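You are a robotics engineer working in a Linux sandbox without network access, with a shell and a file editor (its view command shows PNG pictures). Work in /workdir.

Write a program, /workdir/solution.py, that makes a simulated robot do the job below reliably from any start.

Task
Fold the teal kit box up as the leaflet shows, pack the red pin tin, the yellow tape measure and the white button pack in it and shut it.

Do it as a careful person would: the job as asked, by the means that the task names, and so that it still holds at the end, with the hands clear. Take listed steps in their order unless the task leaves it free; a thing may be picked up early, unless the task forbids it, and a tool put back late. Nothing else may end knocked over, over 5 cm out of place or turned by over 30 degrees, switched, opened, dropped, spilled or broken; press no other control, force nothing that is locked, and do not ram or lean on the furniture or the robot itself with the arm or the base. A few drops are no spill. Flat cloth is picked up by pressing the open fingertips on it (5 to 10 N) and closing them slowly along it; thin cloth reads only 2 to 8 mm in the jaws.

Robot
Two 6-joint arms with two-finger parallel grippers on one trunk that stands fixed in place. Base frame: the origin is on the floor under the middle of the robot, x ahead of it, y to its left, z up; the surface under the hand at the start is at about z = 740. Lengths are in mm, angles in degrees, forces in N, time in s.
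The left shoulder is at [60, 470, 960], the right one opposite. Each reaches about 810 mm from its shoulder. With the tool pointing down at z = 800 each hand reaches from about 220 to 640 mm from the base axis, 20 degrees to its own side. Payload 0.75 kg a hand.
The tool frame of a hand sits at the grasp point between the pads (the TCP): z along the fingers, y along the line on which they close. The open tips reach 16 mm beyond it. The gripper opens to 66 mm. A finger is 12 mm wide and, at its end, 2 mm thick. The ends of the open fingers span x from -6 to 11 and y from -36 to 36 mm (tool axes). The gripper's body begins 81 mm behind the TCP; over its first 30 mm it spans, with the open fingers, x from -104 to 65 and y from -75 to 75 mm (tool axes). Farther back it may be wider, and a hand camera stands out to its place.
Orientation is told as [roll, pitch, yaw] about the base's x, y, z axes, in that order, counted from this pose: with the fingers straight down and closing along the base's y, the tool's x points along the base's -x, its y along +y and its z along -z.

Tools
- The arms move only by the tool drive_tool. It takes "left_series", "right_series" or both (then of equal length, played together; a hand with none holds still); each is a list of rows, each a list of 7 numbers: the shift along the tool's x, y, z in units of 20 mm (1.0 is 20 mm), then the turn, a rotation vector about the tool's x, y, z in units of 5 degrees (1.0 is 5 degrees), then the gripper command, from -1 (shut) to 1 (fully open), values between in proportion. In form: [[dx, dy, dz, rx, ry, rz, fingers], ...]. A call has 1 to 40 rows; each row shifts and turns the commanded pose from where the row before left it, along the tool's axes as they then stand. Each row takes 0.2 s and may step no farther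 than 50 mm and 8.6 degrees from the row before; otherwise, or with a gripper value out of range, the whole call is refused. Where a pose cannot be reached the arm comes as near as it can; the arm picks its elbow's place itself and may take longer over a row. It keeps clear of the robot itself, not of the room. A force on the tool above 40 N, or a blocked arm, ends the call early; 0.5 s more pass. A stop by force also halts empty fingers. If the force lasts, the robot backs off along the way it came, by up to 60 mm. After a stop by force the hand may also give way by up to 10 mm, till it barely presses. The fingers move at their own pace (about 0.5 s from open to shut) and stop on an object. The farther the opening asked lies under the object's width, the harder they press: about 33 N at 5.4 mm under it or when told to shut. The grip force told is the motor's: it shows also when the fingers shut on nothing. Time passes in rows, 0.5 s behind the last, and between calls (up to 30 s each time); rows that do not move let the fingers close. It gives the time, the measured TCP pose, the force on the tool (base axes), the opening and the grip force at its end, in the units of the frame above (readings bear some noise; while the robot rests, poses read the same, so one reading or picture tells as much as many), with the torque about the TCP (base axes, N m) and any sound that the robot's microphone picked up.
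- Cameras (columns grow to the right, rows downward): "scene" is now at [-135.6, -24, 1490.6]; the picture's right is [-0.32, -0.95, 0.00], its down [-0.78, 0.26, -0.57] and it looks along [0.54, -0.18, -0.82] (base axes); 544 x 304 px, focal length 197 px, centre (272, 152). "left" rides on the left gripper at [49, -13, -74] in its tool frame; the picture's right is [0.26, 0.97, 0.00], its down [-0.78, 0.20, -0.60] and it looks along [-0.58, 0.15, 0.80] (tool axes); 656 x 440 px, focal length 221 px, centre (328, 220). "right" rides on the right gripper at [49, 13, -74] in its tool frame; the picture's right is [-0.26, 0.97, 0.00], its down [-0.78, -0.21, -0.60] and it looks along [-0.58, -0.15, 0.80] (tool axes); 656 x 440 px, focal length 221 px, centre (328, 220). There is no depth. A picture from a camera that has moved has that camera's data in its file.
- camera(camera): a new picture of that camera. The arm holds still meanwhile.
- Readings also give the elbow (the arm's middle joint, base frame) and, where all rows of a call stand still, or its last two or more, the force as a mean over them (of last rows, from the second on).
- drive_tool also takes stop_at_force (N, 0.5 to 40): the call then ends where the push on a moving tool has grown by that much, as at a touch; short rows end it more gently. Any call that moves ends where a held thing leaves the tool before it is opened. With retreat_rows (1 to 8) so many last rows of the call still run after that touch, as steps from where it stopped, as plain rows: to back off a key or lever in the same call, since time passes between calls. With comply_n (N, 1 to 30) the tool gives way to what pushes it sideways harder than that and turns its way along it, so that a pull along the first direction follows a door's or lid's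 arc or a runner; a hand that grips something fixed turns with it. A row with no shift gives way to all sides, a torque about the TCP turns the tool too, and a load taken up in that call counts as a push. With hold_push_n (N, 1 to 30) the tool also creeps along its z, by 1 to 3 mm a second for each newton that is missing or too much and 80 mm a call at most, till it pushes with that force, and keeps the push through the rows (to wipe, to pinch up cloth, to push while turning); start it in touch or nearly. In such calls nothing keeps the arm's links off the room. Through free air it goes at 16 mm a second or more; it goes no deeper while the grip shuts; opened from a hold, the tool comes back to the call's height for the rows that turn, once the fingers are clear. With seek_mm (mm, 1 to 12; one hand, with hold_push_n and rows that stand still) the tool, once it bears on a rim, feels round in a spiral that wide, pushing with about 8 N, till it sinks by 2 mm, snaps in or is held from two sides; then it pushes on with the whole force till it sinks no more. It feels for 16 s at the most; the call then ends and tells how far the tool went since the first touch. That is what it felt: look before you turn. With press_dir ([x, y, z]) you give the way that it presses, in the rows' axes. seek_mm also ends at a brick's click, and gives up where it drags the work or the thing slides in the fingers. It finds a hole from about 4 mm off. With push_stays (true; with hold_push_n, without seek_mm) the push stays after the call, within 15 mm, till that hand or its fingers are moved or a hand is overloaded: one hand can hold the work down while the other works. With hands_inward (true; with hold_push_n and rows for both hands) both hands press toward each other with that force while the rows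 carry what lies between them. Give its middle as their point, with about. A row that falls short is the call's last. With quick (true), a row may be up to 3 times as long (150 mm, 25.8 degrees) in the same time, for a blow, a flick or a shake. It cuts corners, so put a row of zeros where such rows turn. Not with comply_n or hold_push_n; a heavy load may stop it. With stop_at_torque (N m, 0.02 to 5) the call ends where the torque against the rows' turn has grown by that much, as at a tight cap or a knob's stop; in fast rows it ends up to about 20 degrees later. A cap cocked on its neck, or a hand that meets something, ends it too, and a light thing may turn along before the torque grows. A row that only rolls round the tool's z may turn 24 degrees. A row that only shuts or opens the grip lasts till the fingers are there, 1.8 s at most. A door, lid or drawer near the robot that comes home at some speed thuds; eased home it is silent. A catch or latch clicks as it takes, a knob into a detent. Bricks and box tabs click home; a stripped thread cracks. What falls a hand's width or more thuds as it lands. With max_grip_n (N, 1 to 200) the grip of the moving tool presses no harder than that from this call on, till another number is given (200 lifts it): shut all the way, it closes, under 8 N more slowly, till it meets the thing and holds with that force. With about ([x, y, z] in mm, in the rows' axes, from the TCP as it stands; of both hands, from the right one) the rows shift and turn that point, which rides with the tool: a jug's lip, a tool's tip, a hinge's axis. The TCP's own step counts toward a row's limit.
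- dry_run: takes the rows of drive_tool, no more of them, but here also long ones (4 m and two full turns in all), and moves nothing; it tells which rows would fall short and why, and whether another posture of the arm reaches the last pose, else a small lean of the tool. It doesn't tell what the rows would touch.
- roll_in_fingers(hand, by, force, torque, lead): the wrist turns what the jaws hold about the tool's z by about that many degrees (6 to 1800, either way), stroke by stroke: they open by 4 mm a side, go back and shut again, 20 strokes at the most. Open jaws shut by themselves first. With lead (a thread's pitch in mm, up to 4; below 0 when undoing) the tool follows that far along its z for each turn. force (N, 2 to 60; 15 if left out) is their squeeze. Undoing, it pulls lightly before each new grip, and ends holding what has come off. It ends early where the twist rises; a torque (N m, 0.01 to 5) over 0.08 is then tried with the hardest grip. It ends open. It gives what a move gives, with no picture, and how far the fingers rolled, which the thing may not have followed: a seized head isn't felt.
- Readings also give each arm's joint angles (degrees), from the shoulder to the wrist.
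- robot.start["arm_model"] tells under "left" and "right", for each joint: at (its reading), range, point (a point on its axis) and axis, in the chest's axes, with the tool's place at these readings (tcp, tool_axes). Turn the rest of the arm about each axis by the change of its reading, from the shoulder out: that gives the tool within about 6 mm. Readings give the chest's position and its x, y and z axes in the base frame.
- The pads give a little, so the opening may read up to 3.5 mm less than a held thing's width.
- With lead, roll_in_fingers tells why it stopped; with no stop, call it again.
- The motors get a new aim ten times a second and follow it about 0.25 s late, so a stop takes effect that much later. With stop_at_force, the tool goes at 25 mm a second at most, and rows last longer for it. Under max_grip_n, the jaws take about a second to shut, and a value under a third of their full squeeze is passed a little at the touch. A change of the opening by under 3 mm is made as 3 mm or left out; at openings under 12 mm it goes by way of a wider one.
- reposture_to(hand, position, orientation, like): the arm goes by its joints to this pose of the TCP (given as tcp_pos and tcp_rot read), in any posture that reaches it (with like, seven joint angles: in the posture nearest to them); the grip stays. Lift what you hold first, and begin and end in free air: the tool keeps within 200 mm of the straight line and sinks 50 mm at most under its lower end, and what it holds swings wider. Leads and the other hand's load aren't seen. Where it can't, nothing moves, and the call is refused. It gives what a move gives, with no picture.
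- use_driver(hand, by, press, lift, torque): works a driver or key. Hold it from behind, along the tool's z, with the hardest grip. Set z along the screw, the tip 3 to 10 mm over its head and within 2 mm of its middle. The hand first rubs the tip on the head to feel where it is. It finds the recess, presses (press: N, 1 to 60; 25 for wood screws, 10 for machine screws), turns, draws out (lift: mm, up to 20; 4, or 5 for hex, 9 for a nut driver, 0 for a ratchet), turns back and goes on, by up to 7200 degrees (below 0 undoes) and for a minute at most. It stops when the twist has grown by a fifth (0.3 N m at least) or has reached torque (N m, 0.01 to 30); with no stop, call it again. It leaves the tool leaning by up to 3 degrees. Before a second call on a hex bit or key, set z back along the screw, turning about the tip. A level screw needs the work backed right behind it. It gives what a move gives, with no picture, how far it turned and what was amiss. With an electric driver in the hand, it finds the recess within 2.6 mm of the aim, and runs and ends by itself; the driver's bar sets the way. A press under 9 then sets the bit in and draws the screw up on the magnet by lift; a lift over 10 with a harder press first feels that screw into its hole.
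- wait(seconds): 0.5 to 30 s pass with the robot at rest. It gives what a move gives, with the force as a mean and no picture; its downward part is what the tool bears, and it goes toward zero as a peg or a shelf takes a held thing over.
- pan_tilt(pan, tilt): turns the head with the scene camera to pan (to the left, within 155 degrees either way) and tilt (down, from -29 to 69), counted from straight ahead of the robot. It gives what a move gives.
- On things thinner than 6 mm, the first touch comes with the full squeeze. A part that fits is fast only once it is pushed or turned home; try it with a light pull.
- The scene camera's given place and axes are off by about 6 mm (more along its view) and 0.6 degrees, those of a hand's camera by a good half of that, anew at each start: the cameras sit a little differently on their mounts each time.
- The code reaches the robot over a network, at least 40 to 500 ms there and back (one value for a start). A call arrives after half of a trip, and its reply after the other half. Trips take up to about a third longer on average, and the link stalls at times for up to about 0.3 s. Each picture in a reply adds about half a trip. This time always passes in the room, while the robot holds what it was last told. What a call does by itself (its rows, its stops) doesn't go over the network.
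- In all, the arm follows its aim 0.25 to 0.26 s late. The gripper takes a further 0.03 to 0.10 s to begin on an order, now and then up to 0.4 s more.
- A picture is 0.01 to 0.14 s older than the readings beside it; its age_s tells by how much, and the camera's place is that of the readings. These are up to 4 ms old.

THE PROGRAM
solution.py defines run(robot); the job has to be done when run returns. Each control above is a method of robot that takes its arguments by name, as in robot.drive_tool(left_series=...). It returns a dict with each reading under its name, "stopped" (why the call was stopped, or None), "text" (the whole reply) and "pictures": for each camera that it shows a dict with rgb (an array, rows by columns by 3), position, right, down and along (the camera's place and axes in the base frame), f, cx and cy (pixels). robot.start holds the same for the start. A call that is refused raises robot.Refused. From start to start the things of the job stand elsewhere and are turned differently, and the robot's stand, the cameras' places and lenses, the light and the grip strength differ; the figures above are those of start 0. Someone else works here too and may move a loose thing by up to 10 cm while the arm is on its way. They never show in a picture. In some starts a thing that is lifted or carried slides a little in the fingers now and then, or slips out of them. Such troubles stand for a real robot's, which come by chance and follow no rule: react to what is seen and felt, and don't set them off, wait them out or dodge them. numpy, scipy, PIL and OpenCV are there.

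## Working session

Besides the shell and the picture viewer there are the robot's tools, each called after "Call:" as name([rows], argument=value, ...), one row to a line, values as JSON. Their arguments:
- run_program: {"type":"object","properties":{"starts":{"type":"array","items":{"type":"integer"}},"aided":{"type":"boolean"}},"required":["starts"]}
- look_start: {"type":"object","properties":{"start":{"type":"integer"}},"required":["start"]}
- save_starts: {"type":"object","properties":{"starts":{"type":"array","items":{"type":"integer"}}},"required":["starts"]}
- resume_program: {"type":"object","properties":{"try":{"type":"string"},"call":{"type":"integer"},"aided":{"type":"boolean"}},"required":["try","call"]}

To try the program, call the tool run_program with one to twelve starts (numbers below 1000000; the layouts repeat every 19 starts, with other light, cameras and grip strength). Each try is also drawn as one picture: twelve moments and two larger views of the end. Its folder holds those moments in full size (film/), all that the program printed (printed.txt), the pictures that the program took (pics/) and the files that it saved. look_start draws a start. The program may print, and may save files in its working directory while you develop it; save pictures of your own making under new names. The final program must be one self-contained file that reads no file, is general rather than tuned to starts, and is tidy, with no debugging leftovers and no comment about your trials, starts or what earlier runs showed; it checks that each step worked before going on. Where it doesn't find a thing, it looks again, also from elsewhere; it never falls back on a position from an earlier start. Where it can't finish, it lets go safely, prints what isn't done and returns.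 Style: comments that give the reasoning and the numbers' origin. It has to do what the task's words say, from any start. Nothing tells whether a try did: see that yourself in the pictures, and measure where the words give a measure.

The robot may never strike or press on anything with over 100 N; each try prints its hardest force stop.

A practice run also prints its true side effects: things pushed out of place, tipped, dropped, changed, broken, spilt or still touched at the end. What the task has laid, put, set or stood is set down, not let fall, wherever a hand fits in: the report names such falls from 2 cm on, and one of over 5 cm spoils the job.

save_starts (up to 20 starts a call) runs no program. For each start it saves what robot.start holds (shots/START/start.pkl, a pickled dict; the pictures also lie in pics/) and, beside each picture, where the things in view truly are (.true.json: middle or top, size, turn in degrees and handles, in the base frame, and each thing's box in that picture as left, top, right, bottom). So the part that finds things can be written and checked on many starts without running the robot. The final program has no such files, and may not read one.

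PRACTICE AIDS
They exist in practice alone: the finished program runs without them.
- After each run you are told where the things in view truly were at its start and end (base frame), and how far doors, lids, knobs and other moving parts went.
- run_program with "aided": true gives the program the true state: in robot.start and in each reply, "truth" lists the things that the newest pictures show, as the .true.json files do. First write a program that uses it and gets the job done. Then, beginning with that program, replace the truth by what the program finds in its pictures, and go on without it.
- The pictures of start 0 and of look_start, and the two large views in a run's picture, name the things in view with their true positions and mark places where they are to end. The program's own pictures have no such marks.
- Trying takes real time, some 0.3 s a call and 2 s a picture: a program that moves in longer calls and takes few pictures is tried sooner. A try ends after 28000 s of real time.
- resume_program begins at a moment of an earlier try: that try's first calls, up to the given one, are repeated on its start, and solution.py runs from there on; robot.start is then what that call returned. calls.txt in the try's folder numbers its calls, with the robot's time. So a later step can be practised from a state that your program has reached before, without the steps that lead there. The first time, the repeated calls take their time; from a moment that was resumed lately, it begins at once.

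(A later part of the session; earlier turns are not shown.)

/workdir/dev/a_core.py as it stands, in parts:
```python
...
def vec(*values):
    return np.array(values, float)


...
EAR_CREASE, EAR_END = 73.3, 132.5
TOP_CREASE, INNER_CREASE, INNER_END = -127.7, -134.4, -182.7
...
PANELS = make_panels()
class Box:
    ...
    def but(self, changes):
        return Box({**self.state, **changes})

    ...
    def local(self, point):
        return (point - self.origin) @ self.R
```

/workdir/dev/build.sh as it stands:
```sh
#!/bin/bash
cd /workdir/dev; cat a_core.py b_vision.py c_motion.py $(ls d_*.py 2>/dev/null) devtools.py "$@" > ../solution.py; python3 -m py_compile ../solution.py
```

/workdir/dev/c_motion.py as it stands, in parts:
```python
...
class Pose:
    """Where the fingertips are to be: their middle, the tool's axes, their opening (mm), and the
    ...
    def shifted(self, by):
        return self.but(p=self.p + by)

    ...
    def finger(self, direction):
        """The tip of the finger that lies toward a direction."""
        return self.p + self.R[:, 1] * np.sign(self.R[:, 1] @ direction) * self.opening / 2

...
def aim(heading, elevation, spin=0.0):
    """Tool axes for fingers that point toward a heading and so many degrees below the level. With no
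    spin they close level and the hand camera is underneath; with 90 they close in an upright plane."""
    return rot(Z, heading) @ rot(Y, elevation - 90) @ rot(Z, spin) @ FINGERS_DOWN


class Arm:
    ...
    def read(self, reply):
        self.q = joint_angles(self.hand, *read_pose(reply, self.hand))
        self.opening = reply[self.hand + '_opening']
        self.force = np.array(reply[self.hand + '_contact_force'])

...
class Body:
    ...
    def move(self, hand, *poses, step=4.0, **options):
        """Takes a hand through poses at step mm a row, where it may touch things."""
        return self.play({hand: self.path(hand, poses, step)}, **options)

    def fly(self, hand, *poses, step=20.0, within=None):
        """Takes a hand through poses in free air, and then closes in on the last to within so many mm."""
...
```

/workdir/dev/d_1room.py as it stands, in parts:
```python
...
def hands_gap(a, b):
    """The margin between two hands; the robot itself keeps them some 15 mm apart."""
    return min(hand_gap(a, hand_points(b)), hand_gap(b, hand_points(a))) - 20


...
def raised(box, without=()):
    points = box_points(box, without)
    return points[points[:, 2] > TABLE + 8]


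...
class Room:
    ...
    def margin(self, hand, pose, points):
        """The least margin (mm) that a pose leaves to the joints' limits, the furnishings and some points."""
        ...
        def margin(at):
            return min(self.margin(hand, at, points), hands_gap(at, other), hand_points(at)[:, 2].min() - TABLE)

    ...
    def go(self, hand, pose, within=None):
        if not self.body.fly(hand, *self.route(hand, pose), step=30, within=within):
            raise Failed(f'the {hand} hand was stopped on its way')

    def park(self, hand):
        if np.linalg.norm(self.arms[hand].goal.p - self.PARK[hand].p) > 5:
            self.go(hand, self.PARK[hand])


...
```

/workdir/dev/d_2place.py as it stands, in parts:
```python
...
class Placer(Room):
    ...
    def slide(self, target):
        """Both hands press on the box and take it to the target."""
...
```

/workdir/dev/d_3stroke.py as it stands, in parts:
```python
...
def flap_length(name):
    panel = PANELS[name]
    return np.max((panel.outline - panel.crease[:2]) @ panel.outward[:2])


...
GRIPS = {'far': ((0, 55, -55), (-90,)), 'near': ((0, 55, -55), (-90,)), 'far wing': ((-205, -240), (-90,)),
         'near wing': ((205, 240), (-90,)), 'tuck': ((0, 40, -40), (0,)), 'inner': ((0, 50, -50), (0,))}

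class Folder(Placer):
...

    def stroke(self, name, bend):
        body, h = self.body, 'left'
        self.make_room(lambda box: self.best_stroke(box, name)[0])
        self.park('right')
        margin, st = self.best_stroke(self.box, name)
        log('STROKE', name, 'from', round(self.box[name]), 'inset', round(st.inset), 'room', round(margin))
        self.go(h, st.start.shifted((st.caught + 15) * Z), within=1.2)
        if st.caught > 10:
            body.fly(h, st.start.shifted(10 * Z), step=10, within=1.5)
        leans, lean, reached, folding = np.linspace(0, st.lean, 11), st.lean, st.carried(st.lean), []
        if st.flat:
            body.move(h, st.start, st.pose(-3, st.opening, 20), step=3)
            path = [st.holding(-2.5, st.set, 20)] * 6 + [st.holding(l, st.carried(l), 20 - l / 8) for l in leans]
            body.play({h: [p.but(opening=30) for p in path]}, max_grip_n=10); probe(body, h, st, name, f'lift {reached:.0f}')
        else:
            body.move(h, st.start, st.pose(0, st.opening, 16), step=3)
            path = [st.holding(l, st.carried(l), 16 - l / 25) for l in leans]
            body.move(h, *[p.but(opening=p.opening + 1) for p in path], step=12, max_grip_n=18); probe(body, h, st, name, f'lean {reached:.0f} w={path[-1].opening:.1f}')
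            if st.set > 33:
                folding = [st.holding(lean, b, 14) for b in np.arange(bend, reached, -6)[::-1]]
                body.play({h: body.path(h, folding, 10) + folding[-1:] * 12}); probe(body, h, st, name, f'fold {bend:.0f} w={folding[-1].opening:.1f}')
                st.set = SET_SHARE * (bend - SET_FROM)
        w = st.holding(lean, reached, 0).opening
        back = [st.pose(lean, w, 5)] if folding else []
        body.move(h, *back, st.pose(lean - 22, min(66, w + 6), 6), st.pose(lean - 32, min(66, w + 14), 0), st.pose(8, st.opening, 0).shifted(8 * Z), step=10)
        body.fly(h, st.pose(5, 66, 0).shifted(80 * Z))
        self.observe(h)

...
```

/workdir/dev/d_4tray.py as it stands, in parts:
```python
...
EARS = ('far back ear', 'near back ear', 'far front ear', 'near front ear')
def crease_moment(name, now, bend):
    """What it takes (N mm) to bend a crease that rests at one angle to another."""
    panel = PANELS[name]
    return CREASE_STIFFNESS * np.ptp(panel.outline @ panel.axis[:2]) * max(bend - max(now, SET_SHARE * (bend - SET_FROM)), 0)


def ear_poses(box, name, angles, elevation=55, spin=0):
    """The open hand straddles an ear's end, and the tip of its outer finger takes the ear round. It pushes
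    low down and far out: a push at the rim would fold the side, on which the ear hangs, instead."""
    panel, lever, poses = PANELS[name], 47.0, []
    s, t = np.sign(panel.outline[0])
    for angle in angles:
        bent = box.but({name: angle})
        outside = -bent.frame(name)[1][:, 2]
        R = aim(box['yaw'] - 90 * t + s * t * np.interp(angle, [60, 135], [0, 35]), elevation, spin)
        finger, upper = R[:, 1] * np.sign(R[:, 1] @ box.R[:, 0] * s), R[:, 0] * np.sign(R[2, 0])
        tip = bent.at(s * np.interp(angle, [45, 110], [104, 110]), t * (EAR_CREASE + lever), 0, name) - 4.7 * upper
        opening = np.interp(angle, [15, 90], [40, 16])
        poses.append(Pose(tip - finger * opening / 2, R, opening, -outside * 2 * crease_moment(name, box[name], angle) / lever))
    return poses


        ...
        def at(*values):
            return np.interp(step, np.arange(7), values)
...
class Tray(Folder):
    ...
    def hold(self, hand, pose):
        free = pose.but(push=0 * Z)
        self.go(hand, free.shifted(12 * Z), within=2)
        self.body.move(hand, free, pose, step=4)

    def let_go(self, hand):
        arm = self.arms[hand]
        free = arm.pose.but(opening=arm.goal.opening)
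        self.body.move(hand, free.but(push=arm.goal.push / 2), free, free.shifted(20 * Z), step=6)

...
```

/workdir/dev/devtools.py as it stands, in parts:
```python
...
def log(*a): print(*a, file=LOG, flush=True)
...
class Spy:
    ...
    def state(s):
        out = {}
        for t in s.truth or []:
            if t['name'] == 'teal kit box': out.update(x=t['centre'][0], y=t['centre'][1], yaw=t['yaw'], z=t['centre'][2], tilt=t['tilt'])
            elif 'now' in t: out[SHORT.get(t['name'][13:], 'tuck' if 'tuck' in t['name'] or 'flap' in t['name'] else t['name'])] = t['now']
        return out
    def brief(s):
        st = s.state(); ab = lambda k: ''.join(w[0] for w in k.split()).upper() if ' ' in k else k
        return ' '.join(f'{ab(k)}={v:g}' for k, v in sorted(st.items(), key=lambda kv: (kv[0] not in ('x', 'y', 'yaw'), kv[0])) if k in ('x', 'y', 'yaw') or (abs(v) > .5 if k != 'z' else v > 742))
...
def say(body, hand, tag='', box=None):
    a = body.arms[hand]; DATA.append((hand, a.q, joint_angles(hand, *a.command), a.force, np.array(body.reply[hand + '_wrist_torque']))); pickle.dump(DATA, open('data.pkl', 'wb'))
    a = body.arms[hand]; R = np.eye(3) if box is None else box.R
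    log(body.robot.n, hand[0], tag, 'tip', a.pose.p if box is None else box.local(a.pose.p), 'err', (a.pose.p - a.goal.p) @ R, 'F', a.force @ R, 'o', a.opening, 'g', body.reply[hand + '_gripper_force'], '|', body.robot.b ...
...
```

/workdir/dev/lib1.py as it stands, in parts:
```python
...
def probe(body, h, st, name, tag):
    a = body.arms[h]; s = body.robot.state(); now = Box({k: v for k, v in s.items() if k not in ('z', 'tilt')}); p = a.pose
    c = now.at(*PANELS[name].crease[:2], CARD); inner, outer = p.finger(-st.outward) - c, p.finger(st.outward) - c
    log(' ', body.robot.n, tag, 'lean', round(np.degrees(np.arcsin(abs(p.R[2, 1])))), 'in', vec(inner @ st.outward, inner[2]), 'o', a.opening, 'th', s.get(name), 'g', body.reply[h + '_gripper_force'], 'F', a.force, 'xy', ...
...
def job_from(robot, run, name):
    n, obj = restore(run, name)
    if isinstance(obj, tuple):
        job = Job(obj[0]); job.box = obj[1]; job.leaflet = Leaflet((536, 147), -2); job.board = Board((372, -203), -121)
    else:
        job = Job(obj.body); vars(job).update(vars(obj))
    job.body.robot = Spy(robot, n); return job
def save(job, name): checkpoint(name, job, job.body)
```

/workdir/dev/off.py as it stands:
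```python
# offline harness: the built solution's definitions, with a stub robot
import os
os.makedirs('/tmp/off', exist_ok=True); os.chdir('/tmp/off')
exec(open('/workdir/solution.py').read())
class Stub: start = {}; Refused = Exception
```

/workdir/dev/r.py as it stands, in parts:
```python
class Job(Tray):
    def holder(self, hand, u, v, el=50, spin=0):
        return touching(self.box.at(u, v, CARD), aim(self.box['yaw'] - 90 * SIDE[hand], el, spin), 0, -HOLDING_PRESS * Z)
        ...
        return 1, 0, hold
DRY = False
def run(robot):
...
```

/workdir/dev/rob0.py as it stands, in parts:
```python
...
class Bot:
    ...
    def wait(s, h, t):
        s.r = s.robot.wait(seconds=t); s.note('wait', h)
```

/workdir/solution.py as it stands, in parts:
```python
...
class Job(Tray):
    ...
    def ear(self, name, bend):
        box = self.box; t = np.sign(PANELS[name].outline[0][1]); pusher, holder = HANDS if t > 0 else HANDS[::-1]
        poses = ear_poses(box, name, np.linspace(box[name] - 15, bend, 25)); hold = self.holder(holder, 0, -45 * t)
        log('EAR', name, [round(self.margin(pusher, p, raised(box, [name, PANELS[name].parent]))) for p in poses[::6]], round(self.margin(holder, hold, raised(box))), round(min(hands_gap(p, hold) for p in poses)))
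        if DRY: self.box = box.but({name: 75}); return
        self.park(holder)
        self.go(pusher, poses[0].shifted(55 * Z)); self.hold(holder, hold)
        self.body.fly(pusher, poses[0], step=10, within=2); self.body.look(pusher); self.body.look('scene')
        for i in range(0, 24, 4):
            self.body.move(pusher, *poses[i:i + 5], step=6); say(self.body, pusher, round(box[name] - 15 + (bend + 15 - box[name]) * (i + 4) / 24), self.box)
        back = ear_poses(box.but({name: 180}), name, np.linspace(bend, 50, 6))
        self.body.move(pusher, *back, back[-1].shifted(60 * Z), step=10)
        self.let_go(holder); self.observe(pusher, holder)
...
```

Call:
resume_program(try="023_start16", call=557, aided=true)

```text
start 16: the program ran to its end; ended at 1256 s after 41 calls; force stops 0; side effects: none; picture: runs/024_start16/film.png
truly, at the start (base frame, mm): teal kit box middle [385.0, 117.0, 741.0], turned -4.0 degrees; red pin tin middle [295.0, -157.0, 759.0], turned -118.0 degrees; teal kit box inside top [385.0, 119.0, 743.0], turned -4.0 degrees; yellow tape measure middle [372.0, -203.0, 758.0], turned -141.0 degrees; white button pack middle [449.0, -249.0, 759.0], turned -125.0 degrees; teal kit box left side middle [270.0, 126.0, 741.0], turned to 0.0 degrees (shut 90.0, open 0.0); teal kit box left front ear middle [263.0, 24.0, 741.0], turned to -0.0 degrees (shut 90.0, open 0.0); teal kit box left back ear middle [278.0, 227.0, 741.0], turned to 0.0 degrees (shut 90.0, open 0.0); teal kit box front wall middle [377.0, 15.0, 741.0], turned to -0.0 degrees (shut 90.0, open 0.0); notions board middle [372.0, -203.0, 744.0], turned -121.0 degrees; teal kit box inner wall middle [373.0, -42.0, 741.0], turned to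 -0.0 degrees (shut 90.0, open 0.0); teal kit box wall top middle [375.0, -14.0, 741.0], turned to -0.0 degrees (shut 90.0, open 0.0); teal kit box back wall middle [393.0, 219.0, 741.0], turned to -0.0 degrees (shut 90.0, open 0.0); teal kit box left lid wing middle [296.0, 327.0, 741.0], turned to 0.0 degrees (shut 90.0, open 0.0); teal kit box right side middle [499.0, 108.0, 741.0], turned to 0.0 degrees (shut 90.0, open 0.0); teal kit box lid middle [400.0, 316.0, 741.0], turned to 0.0 degrees (shut 90.0, open 0.0)
truly, at the end (base frame, mm): teal kit box middle [365.0, 82.0, 742.0], turned 0.0 degrees; red pin tin middle [295.0, -157.0, 759.0], turned -118.0 degrees; teal kit box inside top [365.0, 84.0, 743.0], turned 0.0 degrees; yellow tape measure middle [372.0, -203.0, 758.0], turned -141.0 degrees; white button pack middle [449.0, -249.0, 759.0], turned -125.0 degrees; teal kit box back wall middle [366.0, 184.0, 742.0], turned to -0.0 degrees (shut 90.0, open 0.0); teal kit box left back ear middle [298.0, 161.0, 773.0], turned to 78.7 degrees (shut 90.0, open 0.0); teal kit box right back ear middle [433.0, 161.0, 772.0], turned to 76.5 degrees (shut 90.0, open 0.0); teal kit box inner wall middle [364.0, -21.0, 814.0], turned to 37.5 degrees (shut 90.0, open 0.0); teal kit box left side middle [270.0, 83.0, 766.0], turned to 76.3 degrees (shut 90.0, open 0.0); teal kit box right side middle [460.0, 81.0, 767.0], turned to 77.8 degrees (shut 90.0, open 0.0); teal kit box wall top middle [364.0, -25.0, 787.0], turned to 9.5 degrees (shut 90.0, open 0.0); teal kit box front wall middle [364.0, -9.0, 763.0], turned to 55.3 degrees (shut 90.0, open 0.0); teal kit box right front ear middle [431.0, 3.0, 773.0], turned to 79.3 degrees (shut 90.0, open 0.0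); teal kit box left front ear middle [298.0, 9.0, 773.0], turned to 88.4 degrees (shut 90.0, open 0.0); teal kit box lid middle [367.0, 281.0, 741.0], turned to -0.0 degrees (shut 90.0, open 0.0)
truly, parts that move: teal kit box left side turns from 90 (shut) to 0 (open) degrees: 0 at the start, 0 to 81.5 on the way, 76.3 at the end; teal kit box left front ear turns from 90 (shut) to 0 (open) degrees: -0 at the start, -8.5 to 172 on the way, 88.4 at the end; teal kit box left back ear turns from 90 (shut) to 0 (open) degrees: 0 at the start, 0 to 78.9 on the way, 78.7 at the end; teal kit box front wall turns from 90 (shut) to 0 (open) degrees: -0 at the start, -0 to 97.2 on the way, 55.3 at the end; teal kit box inner wall turns from 90 (shut) to 0 (open) degrees: -0 at the start, -0 to 67.3 on the way, 37.5 at the end; teal kit box wall top turns from 90 (shut) to 0 (open) degrees: -0 at the start, -0 to 24.3 on the way, 9.5 at the end; teal kit box back wall turns from 90 (shut) to 0 (open) degrees: -0 at the start, -0 to -0 on the way, -0 at the end; teal kit box left lid wing turns from 90 (shut) to 0 (open) degrees: 0 at the start, 0 to 90.6 on the way, 90.6 at the end
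```

```bash
cd /workdir/dev; ./lg "" 240 | sed 's/ FW=[0-9.]*//; s/ NW=[0-9.]*//; s/ tuck=[0-9.]*//; s/ [NF]BE=[0-9.]*//g'; python3 mont.py 024 : 4 440
```

```text
/workdir/runs/024_start16
 lack {'left': array([-1.1, -1.8, -0.]), 'right': array([-0.9, 0.9, -0.])}
 -> 565 x=362 y=79 yaw=-1 FFE=76 inner=23.9 NFE=88.1
CHECKPOINT placed call 565
[3, 50, 33, 32, 29, 27] 16 [184, 105, 60, 25, 5, 8]
[3, 50, 33, 32, 29, 27] 16 [184, 105, 60, 25, 5, 8]
FRONT margin 1 tilt 0 hold [-0. 41.4 5.9]
574 r 0.5 w=56 tip [2.4 -180.8 30.7] err [2.4 4.3 4.5] F [2.3 0.1 -6.] o 55.9 g 0.1 | x=364 y=81 yaw=-1 far=69.4 FFE=76 front=12.5 inner=39 near=65.8 NFE=88.1 top=7.3
575 r 1.0 w=56 tip [1.5 -153.6 56.8] err [1.5 3.5 6.2] F [0. -2.6 -4.3] o 55.8 g 0.2 | x=364 y=81 yaw=-1 far=69.4 FFE=76 front=32.1 inner=43.5 near=65.8 NFE=88.1 top=9.2
577 r 1.5 w=56 tip [1.4 -129.2 65.9] err [1.4 3.5 3.6] F [-4.7 -6.6 3.2] o 55.9 g 0.1 | x=364 y=81 yaw=-1 far=69.4 FFE=76 front=45.1 inner=50.6 near=65.8 NFE=88.1 top=11.6
578 r 2.0 w=56 tip [-0.8 -103.3 68.4] err [-0.8 3.5 3.4] F [-3.5 -6.6 4.8] o 56.1 g 0.1 | x=364 y=81 yaw=-1 far=69.4 FFE=78.6 front=64.2 inner=50.4 near=65.8 NFE=88.1 top=11.5
580 r 2.5 w=56 tip [-1.2 -77.6 62.2] err [-1.2 3.6 3.3] F [-3.5 -6. 5.4] o 56.4 g 1.2 | x=364 y=81 yaw=-1 far=69.4 FFE=86.4 front=80.3 inner=56.8 near=65.8 NFE=89.3 top=12.5
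581 r 3.0 w=49 tip [-1.1 -53.4 53.2] err [-1.1 4.3 6.1] F [-3.1 -7.6 10.9] o 49.6 g 1.4 | x=364 y=81 yaw=-1 far=73.2 FFE=113.8 front=96.8 inner=58.8 near=70.7 NFE=117.8 top=12.7
583 r 3.5 w=46 tip [-1.1 -51.8 53.9] err [-1.1 5.5 13.8] F [-8.2 -16.7 19.3] o 45.8 g 0.0 | x=364 y=81 yaw=-1 far=74.5 FFE=117.6 front=97.2 inner=56.8 near=72.9 NFE=121.2 top=18.5
584 r 4.0 w=41 tip [-0.5 -50.5 55.4] err [-0.5 7.8 22.1] F [-11.6 -22.9 25.7] o 41.9 g 6.8 | x=364 y=82 yaw=-1 far=75.8 FFE=120.4 front=96.6 inner=54.9 near=74.7 NFE=123.5 top=24.3
586 r 4.5 w=34 tip [-0.2 -50.6 55.6] err [-0.2 10.5 28.6] F [-11.7 -21.1 29.] o 38.3 g 12.6 | x=365 y=82 yaw=-1 far=75.9 FFE=129.4 front=96.9 inner=63.9 near=76.5 NFE=125.7 top=19.2
587 r 5.0 w=26 tip [0.1 -49.4 56.9] err [0.1 15.4 35.] F [-12.2 -19.5 29.1] o 36.3 g 27.0 | x=365 y=82 yaw=0 far=76.7 FFE=130.6 front=97.1 inner=65.4 near=77.2 NFE=127.4 top=18.8
589 r 5.5 w=18 tip [0.1 -49.7 56.9] err [0.1 19.2 38.8] F [-6.2 -6.6 33.1] o 35.8 g 33.2 | x=365 y=82 yaw=0 far=77.1 FFE=130.9 front=97 inner=65.8 near=77.4 NFE=128.1 top=19
590 r 6.0 w=10 tip [-0. -50.3 56.7] err [-0. 23. 40.5] F [-6.3 -4.5 28.4] o 35.4 g 32.9 | x=365 y=82 yaw=0 far=77.4 FFE=131.1 front=96.8 inner=66.5 near=77.7 NFE=128.5 top=19
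592 r pinch tip [0.1 -51.3 56.7] err [0.1 21.9 40.5] F [-1.2 3.7 33.1] o 33.7 g 31.0 | x=365 y=82 yaw=0 far=77.9 FFE=131.5 front=96.6 inner=67.2 near=78.1 NFE=129.1 top=19
 -> 598 x=365 y=82 yaw=0 far=77.8 FFE=79.3 front=55.3 inner=37.5 near=76.3 NFE=88.4 top=9.5
CHECKPOINT front call 598
11
```

View /workdir/v/m.png

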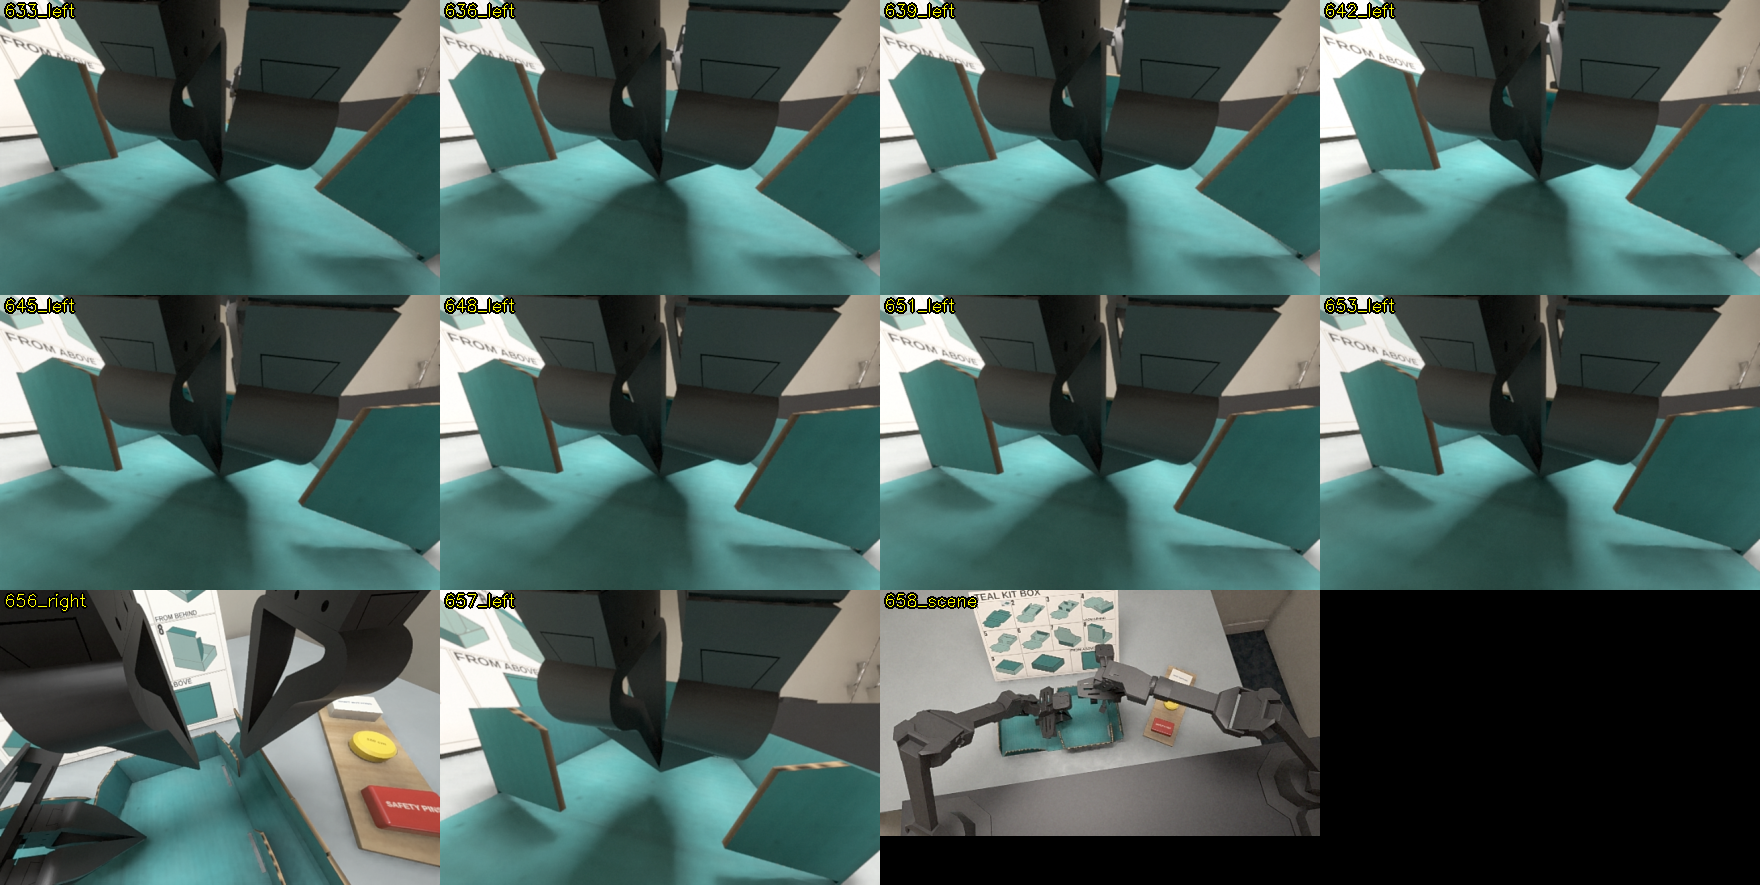

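```bash
cd /workdir/dev
python3 - <<'E'
s=open('r.py').read()
s=s[:s.index('DRY = False')]+'''    def servo(self, hand, poses, offset, gain=0.7, limit=(12, 22, 10), tag='', **options):
        for pose in poses:
            self.body.move(hand, pose.shifted(self.box.R @ offset), step=5, **options)
            miss = (pose.p - self.arms[hand].pose.p) @ self.box.R
            p = self.arms[hand].pose; V = self.box.R[:, 1]; st = self.body.robot.state()
            log(self.body.robot.n, tag, 'L', self.box.local(p.finger(-V - Z))[1:], 'U', self.box.local(p.finger(V + Z))[1:], 'miss', miss, 'off', offset, 'F', self.arms[hand].force @ self.box.R, 'g', self.body.reply[hand + '_gripper_force'], '|',
                *[f'{k[:1] if " " not in k else "e"}={st.get(k)}' for k in ('y', 'front', 'top', 'inner', 'far', 'near', 'far front ear', 'near front ear')])
            offset = np.clip(offset + gain * miss, -np.array(limit), limit)
        return offset
    def two_tips(self, L, U, push):
        box = self.box; d = vec(*U) - L
        R = aim(box['yaw'] + 90, 90 - np.degrees(np.arctan2(d[1], d[0])), -90)
        return Pose(box.at(0, *(vec(*U) + L) / 2), R, np.linalg.norm(d), box.R @ vec(0, *push))
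    def roll(self):
        body, box = self.body, self.box
        keys = [((-202, 6), (-191, 16), (0, 0)), ((-182, 6), (-171, 16), (2, 0)), ((-178, 24), (-155, 45), (2, 1)), ((-157, 41), (-127, 68), (3, 1)), ((-124, 49), (-88, 81), (3, -1)), ((-104, 48), (-68, 81), (3, -2)),
                ((-89, 44), (-53, 78), (3, -3)), ((-84, 42), (-47.5, 69.5), (4, -4)), ((-83.5, 41), (-46, 60), (4, -5)), ((-83, 41), (-46.5, 50.5), (5, -5)), ((-82, 40), (-48, 42), (5, -5)),
                ((-80, 34), (-53, 34), (6, -8)), ((-78.5, 26), (-60, 26), (7, -10)), ((-78, 22), (-66, 22), (7, -10))]
        poses = [self.two_tips(*k) for k in keys]; hold = self.holder('left', 0, 45)
        log([round(self.margin('right', p, raised(box, ['front', 'top', 'inner']))) for p in poses], [round(hands_gap(p, hold)) for p in poses])
        if DRY: return
        self.go('right', poses[0].shifted(30 * Z)); self.hold('left', hold); body.fly('right', poses[0], step=10, within=2)
        self.observe('right'); body.heard = ''
        off = self.servo('right', poses[1:], np.zeros(3), max_grip_n=25)
        off = self.servo('right', [poses[-1].but(opening=0)] * 2, off, tag='pinch', max_grip_n=200)
        save(self, 'pinched')
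        loose = self.arms['right'].pose.but(opening=30)
        body.move('right', loose, loose, step=8); say(body, 'right', 'loose', box)
        body.move('right', loose.shifted(70 * Z), step=8)
        self.let_go('left'); self.observe('right', 'left')
DRY = False
def run(robot):
    job = job_from(robot, '024', 'placed')
    job.roll(); save(job, 'front')
'''
open('r.py','w').write(s)
E
./build.sh lib1.py r.py; cat > t5.py <<'E'
exec(open('/workdir/dev/off.py').read())
DRY = True; log = print
job = job_from(Stub, '024', 'placed'); job.roll()
E
python3 t5.py; grep -n "" ../runs/024_start16/calls.txt | sed -n 560,570p | cut -c1-150
```

```text
[-3, -3, 14, 32, 45, 41, 36, 35, 35, 35, 35, 30, 29, 29] [207, 187, 175, 154, 116, 98, 85, 76, 52, 27, 7, 2, 4, 7]
560:560 1197.5 s drive_tool
561:561 1198.5 s drive_tool
562:562 1200.5 s drive_tool
563:563 1204.1 s drive_tool
564:564 1206.3 s drive_tool
565:565 1206.3 s camera
566:566 1210.8 s drive_tool
567:567 1216.9 s drive_tool
568:568 1217.8 s drive_tool
569:569 1218.8 s drive_tool
570:570 1221.0 s drive_tool
```

Call:
resume_program(try="024_start16", call=565, aided=true)

```text
start 16: the program ran to its end; ended at 1258 s after 30 calls; force stops 1, the hardest at 46 N; side effects: none; picture: runs/025_start16/film.png
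truly, at the start (base frame, mm): teal kit box middle [385.0, 117.0, 741.0], turned -4.0 degrees; red pin tin middle [295.0, -157.0, 759.0], turned -118.0 degrees; teal kit box inside top [385.0, 119.0, 743.0], turned -4.0 degrees; yellow tape measure middle [372.0, -203.0, 758.0], turned -141.0 degrees; white button pack middle [449.0, -249.0, 759.0], turned -125.0 degrees; teal kit box left side middle [270.0, 126.0, 741.0], turned to 0.0 degrees (shut 90.0, open 0.0); teal kit box left front ear middle [263.0, 24.0, 741.0], turned to -0.0 degrees (shut 90.0, open 0.0); teal kit box left back ear middle [278.0, 227.0, 741.0], turned to 0.0 degrees (shut 90.0, open 0.0); teal kit box front wall middle [377.0, 15.0, 741.0], turned to -0.0 degrees (shut 90.0, open 0.0); notions board middle [372.0, -203.0, 744.0], turned -121.0 degrees; teal kit box inner wall middle [373.0, -42.0, 741.0], turned to -0.0 degrees (shut 90.0, open 0.0); teal kit box wall top middle [375.0, -14.0, 741.0], turned to -0.0 degrees (shut 90.0, open 0.0); teal kit box back wall middle [393.0, 219.0, 741.0], turned to -0.0 degrees (shut 90.0, open 0.0); teal kit box left lid wing middle [296.0, 327.0, 741.0], turned to 0.0 degrees (shut 90.0, open 0.0); teal kit box right side middle [499.0, 108.0, 741.0], turned to 0.0 degrees (shut 90.0, open 0.0); teal kit box lid middle [400.0, 316.0, 741.0], turned to 0.0 degrees (shut 90.0, open 0.0)
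truly, at the end (base frame, mm): teal kit box middle [366.0, 86.0, 742.0], turned 0.0 degrees; red pin tin middle [295.0, -157.0, 759.0], turned -118.0 degrees; teal kit box inside top [366.0, 87.0, 743.0], turned 0.0 degrees; yellow tape measure middle [375.0, -194.0, 758.0], turned -141.0 degrees; white button pack middle [450.0, -249.0, 759.0], turned -125.0 degrees; teal kit box right back ear middle [433.0, 166.0, 772.0], turned to 76.3 degrees (shut 90.0, open 0.0); teal kit box inner wall middle [366.0, -15.0, 814.0], turned to 36.7 degrees (shut 90.0, open 0.0); teal kit box back wall middle [366.0, 188.0, 741.0], turned to -0.0 degrees (shut 90.0, open 0.0); teal kit box left back ear middle [299.0, 165.0, 772.0], turned to 78.5 degrees (shut 90.0, open 0.0); teal kit box right side middle [460.0, 86.0, 767.0], turned to 78.3 degrees (shut 90.0, open 0.0); teal kit box wall top middle [366.0, -21.0, 787.0], turned to 15.6 degrees (shut 90.0, open 0.0); teal kit box left side middle [272.0, 86.0, 767.0], turned to 78.7 degrees (shut 90.0, open 0.0); teal kit box right front ear middle [432.0, 7.0, 772.0], turned to 79.5 degrees (shut 90.0, open 0.0); teal kit box front wall middle [366.0, -6.0, 762.0], turned to 54.7 degrees (shut 90.0, open 0.0); teal kit box left front ear middle [301.0, 12.0, 772.0], turned to 88.4 degrees (shut 90.0, open 0.0); teal kit box lid middle [365.0, 285.0, 741.0], turned to 0.0 degrees (shut 90.0, open 0.0)
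truly, parts that move: teal kit box left side turns from 90 (shut) to 0 (open) degrees: 0 at the start, 0 to 78.7 on the way, 78.7 at the end; teal kit box left front ear turns from 90 (shut) to 0 (open) degrees: -0 at the start, -0 to 121.8 on the way, 88.4 at the end; teal kit box left back ear turns from 90 (shut) to 0 (open) degrees: 0 at the start, 0 to 78.9 on the way, 78.5 at the end; teal kit box front wall turns from 90 (shut) to 0 (open) degrees: -0 at the start, -0 to 96.6 on the way, 54.7 at the end; teal kit box inner wall turns from 90 (shut) to 0 (open) degrees: -0 at the start, -0 to 66.3 on the way, 36.7 at the end; teal kit box wall top turns from 90 (shut) to 0 (open) degrees: -0 at the start, -0.1 to 33.7 on the way, 15.6 at the end; teal kit box back wall turns from 90 (shut) to 0 (open) degrees: -0 at the start, -0 to -0 on the way, -0 at the end; teal kit box left lid wing turns from 90 (shut) to 0 (open) degrees: 0 at the start, 0 to 90.6 on the way, 90.6 at the end
```

```bash
cd /workdir/dev; ./lg "" 240 | sed 's/ FW=[0-9.]*//; s/ NW=[0-9.]*//; s/ tuck=[0-9.]*//; s/ [NF]BE=[0-9.]*//g'
```

```text
/workdir/runs/025_start16
[-3, -3, 14, 32, 45, 41, 36, 35, 35, 35, 35, 30, 29, 29] [207, 187, 175, 154, 116, 98, 85, 76, 52, 27, 7, 2, 4, 7]
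 -> 574 x=362 y=79 yaw=-1 far=69.4 FFE=76 inner=23.9 near=65.8 NFE=88.1
575 L [-189.1 5.3] U [-179.3 14.] miss [-3.6 7.7 1.4] off [0. 0. 0.] F [-8.6 -16.5 11.9] g 0.1 | y=81.0 f=-0.0 t=-0.1 i=22.6 f=69.4 n=65.8 e=76.0 e=88.1
576 L [-174.2 28.5] U [-151.6 49.4] miss [-3.9 -3.6 -4.4] off [-2.5 5.4 1.] F [1.4 -3.3 -4.8] g 0.0 | y=82.0 f=8.8 t=9.8 i=47.9 f=69.4 n=65.8 e=76.0 e=88.1
577 L [-154.7 44.3] U [-125.4 71.3] miss [-1.9 -1.9 -3.3] off [-5.2 2.9 -2.1] F [1.3 -3.2 -4.] g 0.0 | y=82.0 f=27.5 t=12.6 i=54.0 f=69.4 n=65.8 e=76.0 e=88.1
578 L [-120.4 46.3] U [-84.3 79.] miss [4.4 -3.6 2.4] off [-6.5 1.5 -4.4] F [-3. -6. 4.2] g 0.1 | y=82.0 f=58.2 t=12.4 i=58.3 f=69.4 n=65.8 e=76.0 e=88.1
579 L [-102.8 46.6] U [-66.9 79.5] miss [4.5 -1.2 1.5] off [-3.5 -1. -2.8] F [-1.8 -4.4 4.7] g 0.2 | y=82.0 f=71.5 t=11.5 i=57.8 f=69.4 n=65.8 e=81.9 e=88.1
580 L [-88.1 43.4] U [-52.5 76.9] miss [4.5 -0.7 0.9] off [-0.3 -1.9 -1.8] F [-3.8 -5.2 4.9] g 0.5 | y=82.0 f=82.7 t=11.0 i=57.3 f=69.4 n=65.9 e=89.6 e=92.5
581 L [-78.9 43.7] U [-41.9 72.1] miss [4.9 -5.3 -2.1] off [2.9 -2.4 -1.2] F [-2.9 -4.1 7.6] g 2.3 | y=82.0 f=90.7 t=11.0 i=58.2 f=70.6 n=67.5 e=102.8 e=106.2
582 L [-72.8 47.3] U [-35.7 67.6] miss [4.9 -10.5 -7.] off [6.3 -6.1 -2.6] F [-4.6 -2.8 10.] g 2.6 | y=82.0 f=95.9 t=11.1 i=60.5 f=72.8 n=70.2 e=112.0 e=116.0
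583 L [-70.1 53.] U [-34.3 64.7] miss [4.9 -12.6 -13.1] off [9.8 -13.5 -7.5] F [-5. -5.4 16.1] g 1.6 | y=82.0 f=96.6 t=12.7 i=62.7 f=74.1 n=72.0 e=114.9 e=119.5
584 L [-69.8 57.6] U [-34.8 63.] miss [5.2 -12.7 -19.3] off [12. -22. -10.] F [-6.6 -4. 19.1] g 3.0 | y=82.0 f=96.4 t=12.7 i=65.7 f=75.0 n=73.2 e=116.0 e=120.6
585 L [-68.2 58.5] U [-38. 61.5] miss [4.3 -13.4 -26.] off [12. -22. -10.] F [-7.4 -8.7 26.5] g 10.1 | y=82.0 f=96.2 t=14.1 i=66.3 f=75.7 n=74.3 e=117.3 e=121.8
 ! 586 ['stopped in row 2 (right hand): the force on the tool passed its limit at 46 N (the readings are from after the stop); the commanded pose is now the measured one']
586 L [-68.4 59.6] U [-42. 62.2] miss [3.7 -14. -34.9] off [12. -22. -10.] F [-1.7 -1.8 2.8] g 1.9 | y=82.0 f=93.9 t=21.3 i=60.6 f=76.6 n=75.5 e=112.1 e=116.3
587 L [-61.1 59.8] U [-49.3 61.1] miss [-0.2 -16.8 -38.5] off [12. -22. -10.] F [-7.6 -7. 36.3] g 2.1 | y=82.0 f=95.5 t=31.5 i=47.3 f=76.6 n=77.2 e=119.5 e=116.3
588 pinch L [-56.3 59.5] U [-56.3 59.5] miss [-2.2 -15.7 -37.5] off [11.8 -22. -10.] F [-6.6 -4. 36.2] g 25.8 | y=86.0 f=95.5 t=33.3 i=46.0 f=76.9 n=77.4 e=119.9 e=117.9
589 pinch L [-56.2 59.5] U [-56.2 59.5] miss [-2.2 -15.8 -37.5] off [10.3 -22. -10.] F [-4. -1.5 36.4] g 25.5 | y=86.0 f=95.5 t=33.7 i=45.8 f=77.0 n=77.5 e=120.1 e=118.1
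CHECKPOINT pinched call 589
590 r loose tip [9.9 -51.6 69.7] err [7.7 4.6 10.3] F [-1. -1.2 -0.6] o 29.9 g 0.1 | x=366 y=86 yaw=0 far=78.3 FFE=92.8 front=90.1 inner=49.2 near=78.7 NFE=92.7 top=23
 -> 595 x=366 y=86 yaw=0 far=78.3 FFE=79.5 front=54.7 inner=36.7 near=78.7 NFE=88.4 top=15.6
CHECKPOINT front call 595
```

```bash
cd /workdir/dev
python3 - <<'E'
s=open('d_3stroke.py').read()
s=s.replace("def stroke(self, name, bend):","def stroke(self, name, bend, dwell=0, cap=18):")
s=s.replace("folding[-1:] * 12}); probe(body, h, st, name, f'fold {bend:.0f} w={folding[-1].opening:.1f}')","folding[-1:] * 3}, max_grip_n=cap); probe(body, h, st, name, f'fold {bend:.0f} w={folding[-1].opening:.1f}')\n                while dwell > 0:\n                    body.robot.wait(seconds=min(dwell, 30)); dwell -= 30; log('    ', body.robot.brief())")
s=s.replace("    panel = PANELS[name]\n    return np.max((panel.outline - panel.crease[:2]) @ panel.outward[:2])","    panel = PANELS[name]\n    return np.max((PANELS['inner' if name == 'top' else name].outline - panel.crease[:2]) @ panel.outward[:2])")
s=s.replace("'inner': ((0, 50, -50), (0,))}","'inner': ((0, 50, -50), (0,)), 'top': ((0, 50, -50), (0,))}")
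s=s.replace("probe(body, h, st, name, f'lift {reached:.0f}')","probe(body, h, st, name, f'lift {reached:.0f}'); log('    ', body.robot.brief())")
open('d_3stroke.py','w').write(s)
E
cp r.py r_roll.py
cat > r.py <<'E'
Job = Tray
def run(robot):
    job = job_from(robot, '021', 'end'); job.observe()
    job.stroke('far', 147, 30)
    job.stroke('near', 165, 0, 30)
    job.stroke('near', 147, 90)
    save(job, 'sides')
    for i in range(3):
        job.stroke('top', 0)
        if job.box['top'] + job.box['inner'] > 17: break
    save(job, 'top')
E
./build.sh lib1.py r.py
```

```text
(no output)
```

Call:
resume_program(try="021_start16", call=434, aided=true)

```text
start 16: the program ran to its end; ended at 1209 s after 79 calls; force stops 0; side effects: none; picture: runs/026_start16/film.png
truly, at the start (base frame, mm): teal kit box middle [385.0, 117.0, 741.0], turned -4.0 degrees; red pin tin middle [295.0, -157.0, 759.0], turned -118.0 degrees; teal kit box inside top [385.0, 119.0, 743.0], turned -4.0 degrees; yellow tape measure middle [372.0, -203.0, 758.0], turned -141.0 degrees; white button pack middle [449.0, -249.0, 759.0], turned -125.0 degrees; teal kit box left side middle [270.0, 126.0, 741.0], turned to 0.0 degrees (shut 90.0, open 0.0); teal kit box left front ear middle [263.0, 24.0, 741.0], turned to -0.0 degrees (shut 90.0, open 0.0); teal kit box left back ear middle [278.0, 227.0, 741.0], turned to 0.0 degrees (shut 90.0, open 0.0); teal kit box front wall middle [377.0, 15.0, 741.0], turned to -0.0 degrees (shut 90.0, open 0.0); notions board middle [372.0, -203.0, 744.0], turned -121.0 degrees; teal kit box inner wall middle [373.0, -42.0, 741.0], turned to -0.0 degrees (shut 90.0, open 0.0); teal kit box wall top middle [375.0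, -14.0, 741.0], turned to -0.0 degrees (shut 90.0, open 0.0); teal kit box back wall middle [393.0, 219.0, 741.0], turned to -0.0 degrees (shut 90.0, open 0.0); teal kit box left lid wing middle [296.0, 327.0, 741.0], turned to 0.0 degrees (shut 90.0, open 0.0); teal kit box right side middle [499.0, 108.0, 741.0], turned to 0.0 degrees (shut 90.0, open 0.0); teal kit box lid middle [400.0, 316.0, 741.0], turned to 0.0 degrees (shut 90.0, open 0.0)
truly, at the end (base frame, mm): teal kit box middle [377.0, 150.0, 742.0], turned -8.0 degrees; red pin tin middle [295.0, -157.0, 759.0], turned -118.0 degrees; teal kit box inside top [377.0, 151.0, 743.0], turned -8.0 degrees; yellow tape measure middle [372.0, -203.0, 758.0], turned -141.0 degrees; white button pack middle [449.0, -249.0, 759.0], turned -125.0 degrees; teal kit box inner wall middle [354.0, -7.0, 751.0], turned to 12.5 degrees (shut 90.0, open 0.0); teal kit box wall top middle [358.0, 20.0, 742.0], turned to 7.5 degrees (shut 90.0, open 0.0); teal kit box front wall middle [362.0, 48.0, 742.0], turned to -0.3 degrees (shut 90.0, open 0.0); teal kit box right front ear middle [456.0, 35.0, 767.0], turned to -2.7 degrees (shut 90.0, open 0.0); teal kit box left front ear middle [264.0, 64.0, 766.0], turned to -17.1 degrees (shut 90.0, open 0.0); teal kit box right side middle [469.0, 136.0, 767.0], turned to 81.3 degrees (shut 90.0, open 0.0); teal kit box left side middle [287.0, 163.0, 767.0], turned to 85.1 degrees (shut 90.0, open 0.0); notions board middle [372.0, -203.0, 744.0], turned -121.0 degrees; teal kit box back wall middle [391.0, 251.0, 742.0], turned to 0.1 degrees (shut 90.0, open 0.0); teal kit box right back ear middle [485.0, 237.0, 766.0], turned to -2.8 degrees (shut 90.0, open 0.0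); box leaflet middle [631.0, 147.0, 873.0], turned -92.0 degrees
truly, parts that move: teal kit box left side turns from 90 (shut) to 0 (open) degrees: 0 at the start, 0 to 150 on the way, 85.1 at the end; teal kit box left front ear turns from 90 (shut) to 0 (open) degrees: -0 at the start, -38.6 to -0 on the way, -17.1 at the end; teal kit box left back ear turns from 90 (shut) to 0 (open) degrees: 0 at the start, -38.5 to 0 on the way, -17.2 at the end; teal kit box front wall turns from 90 (shut) to 0 (open) degrees: -0 at the start, -0.3 to 0.2 on the way, -0.3 at the end; teal kit box inner wall turns from 90 (shut) to 0 (open) degrees: -0 at the start, -0.2 to 34.1 on the way, 12.5 at the end; teal kit box wall top turns from 90 (shut) to 0 (open) degrees: -0 at the start, -0 to 26.5 on the way, 7.5 at the end; teal kit box back wall turns from 90 (shut) to 0 (open) degrees: -0 at the start, -0 to 0.1 on the way, 0.1 at the end; teal kit box left lid wing turns from 90 (shut) to 0 (open) degrees: 0 at the start, 0 to 90.6 on the way, 90.5 at the end
```

```bash
cd /workdir/dev; ./lg "" 200 | sed 's/ FW=[0-9.]*//; s/ NW=[0-9.]*//; s/ tuck=[0-9.]*//' | grep -v lack
```

```text
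/workdir/runs/026_start16
 -> 435 x=423 y=87 yaw=-2 far=79.1 FBE=-1.8 near=81.5 NBE=-8.4
STROKE far from 79 inset 42 room 2
 447 lean 102 w=55.6 lean 42 in [-41.7 1.] o 56.0 th 101.9 g 0.0 F [-2.2 0.8 18.8] xy 422.0 88.0 -2.0
 ! 448 ['stopped in row 11 (left hand): the held thing left the tool; the commanded pose is now the measured one']
 449 fold 147 w=23.9 lean 42 in [-38.7 1.9] o 24.0 th 140.3 g 3.3 F [4.7 -4.1 3.9] xy 419.0 92.0 -1.0
 x=418 y=92 yaw=-1 far=140.3 FBE=-10.3 FFE=-10 near=81.5 NBE=-8.4
 -> 454 x=415 y=92 yaw=-1 far=81.8 FBE=-2.8 FFE=-2.7 near=81.4 NBE=-8.4
STROKE near from 81 inset 42 room 12
 462 lean 102 w=55.6 lean 42 in [-39.2 0.5] o 53.9 th 99.9 g 0.0 F [-8.7 5.9 24.6] xy 414.0 92.0 -1.0
 463 fold 165 w=13.0 lean 44 in [-33.2 1.3] o 14.7 th 150.0 g 10.3 F [-4.6 3. 25.] xy 415.0 92.0 -1.0
 -> 467 x=424 y=89 yaw=-1 far=81.5 FBE=-2.8 near=85.5 NBE=-15.6 NFE=-15.6
STROKE near from 86 inset 42 room 13
 475 lean 102 w=55.6 lean 42 in [-41. 0.7] o 55.5 th 99.0 g 0.1 F [-6.7 4. 22.2] xy 423.0 88.0 -1.0
 476 fold 147 w=23.9 lean 43 in [-37.5 0.7] o 22.5 th 140.4 g 0.0 F [-9.7 5.6 23.7] xy 422.0 89.0 -1.0
 x=424 y=88 yaw=-1 far=81.5 FBE=-2.8 near=140.4 NBE=-17.2 NFE=-17.3
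 x=424 y=88 yaw=-1 far=81.5 FBE=-2.8 near=140.4 NBE=-17.2 NFE=-17.3
 x=425 y=88 yaw=-2 far=81.5 FBE=-2.8 near=140.3 NBE=-17.2 NFE=-17.3
 -> 483 x=430 y=86 yaw=-2 far=81.4 FBE=-2.8 near=85.5 NBE=-17.2 NFE=-17.1
CHECKPOINT sides call 483
SLIDE -100 to 366.0 140.0 -5.0 need 13 lying 54 cpu 1.0
 -> 492 x=371 y=135 yaw=-4 FFE=-2.7 near=85.2 NFE=-17.1
STROKE top from 0 inset 4 room 4
 ! 500 ['stopped in row 17 (left hand): the held thing left the tool; the commanded pose is now the measured one']
 501 lift 53 lean 48 in [2.5 0.9] o 30.0 th 7.6 g 0.0 F [1.9 -2.4 9.1] xy 372.0 139.0 -7.0
 x=372 y=139 yaw=-7 far=81.3 FBE=-2.8 FFE=-2.7 near=85.2 NBE=-17.2 NFE=-17.1 top=7.6
 -> 505 x=373 y=143 yaw=-7 far=81.3 FBE=-2.8 FFE=-2.7 near=85.2 NFE=-17.1 top=7.5
STROKE top from 8 inset 4 room 15
 509 lift 61 lean 49 in [2.5 1.5] o 50.1 th 26.5 g 8.6 F [1.6 -3.3 15.7] xy 376.0 147.0 -9.0
 x=376 y=147 yaw=-9 far=81.3 FBE=-2.8 FFE=-2.7 inner=34.1 near=85.1 NFE=-17.1 top=26.5
 -> 513 x=377 y=150 yaw=-8 far=81.3 FBE=-2.8 FFE=-2.7 inner=12.5 near=85.1 NFE=-17.1 top=7.5
CHECKPOINT top call 513
```

```bash
cd /workdir/dev
python3 - <<'E'
s=open('d_4tray.py').read()
s=s.replace("tip = bent.at(s * np.interp(angle, [45, 110], [104, 110]), t * (EAR_CREASE + lever), 0, name) - 4.7 * upper","tip = bent.at(s * np.interp(angle, [0, 60, 140], [107, 113, 102]), t * (EAR_CREASE + lever), 0, name) - 4.7 * upper")
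s=s.replace("-outside * 2 * crease_moment(name, box[name], angle) / lever))","-outside * crease_moment(name, box[name], angle) / lever - Z * np.interp(angle, [60, 100], [0, 2])))")
s=s.replace("bent = box.but({name: angle})\n        outside","bent = box.but({name: angle, panel.parent: np.interp(angle, [30, 90], [box[panel.parent], 87])})\n        outside")
open('d_4tray.py','w').write(s)
s=open('r_roll.py').read()
s=s.replace("""        for i in range(0, 24, 4):
            self.body.move(pusher, *poses[i:i + 5], step=6); say(self.body, pusher, round(box[name] - 15 + (bend + 15 - box[name]) * (i + 4) / 24), self.box)
        back = ear_poses(box.but({name: 180}), name, np.linspace(bend, 50, 6))
""","""        off = np.zeros(3)
        for i in range(0, 24, 4):
            self.body.move(pusher, *[p.shifted(off) for p in poses[i + 1:i + 5]], step=6); miss = poses[i + 4].p - self.arms[pusher].pose.p; off = np.clip(off + 0.6 * miss, -10, 10); st = self.body.robot.state()
            log('  ', round(box[name] - 15 + (bend + 15 - box[name]) * (i + 4) / 24), 'miss', miss @ box.R, st.get(name), st.get(PANELS[name].parent))
        back = [p.but(p=vec(*p.p[:2], poses[-1].p[2]) + off * Z) for p in ear_poses(box.but({name: 180}), name, np.linspace(bend, 50, 6))]
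""")
a=s.index("        keys = [("); b=s.index("        poses = [self.two_tips")
s=s[:a]+"""        edge = box.local(box.at(0, INNER_END, 0, 'inner'))[1:]; U0 = vec(edge[0] + 1, max(edge[1] - 7, 10))
        keys = [(U0 - (20, 6), U0 - (12, -1), (0, 0)), (U0 - (8, 7), U0, (2, 0)), ((-182, 22), (-162, 41), (2, 1)), ((-160, 40), (-130, 67), (2, 1)), ((-127, 49), (-91, 81), (3, -1)), ((-108, 48), (-72, 81), (3, -3)),
                ((-97, 45), (-61, 78), (3, -5)), ((-91, 42), (-53, 73), (2, -7)), ((-89, 42), (-49, 67), (2, -8)), ((-88.5, 42), (-47.5, 61), (2, -9)), ((-88, 42), (-47, 54), (3, -9)), ((-86.5, 41), (-47, 47), (4, -9)), ((-84, 40), (-48, 41), (5, -9)),
                ((-81, 34), (-53, 34), (6, -10)), ((-79, 27), (-60, 27), (7, -10)), ((-78, 22), (-66, 22), (7, -10))]
"""+s[b:]
s=s.replace("off = self.servo('right', poses[1:], np.zeros(3), max_grip_n=25)","off = self.servo('right', poses[1:], np.zeros(3), gain=0.8, max_grip_n=25)")
s=s[:s.index('def run(robot)')]+'''def run(robot):
    job = job_from(robot, '026', 'top')
    job.stroke('far', 165, 0, 30); job.park('left')
    job.slide(job.box.but(dict(x=360, y=70, yaw=0))); job.observe(); save(job, 'placed')
    for name in EARS:
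        job.ear(name, 143)
        if job.box[name] < 50: return
    save(job, 'ears')
    job.roll(); save(job, 'front')
'''
s=s.replace("""            offset = np.clip(offset + gain * miss""","""            if miss[2] < -16: break
            offset = np.clip(offset + gain * miss""")
open('r.py','w').write(s)
E
./build.sh lib1.py r.py
```

```text
(no output)
```

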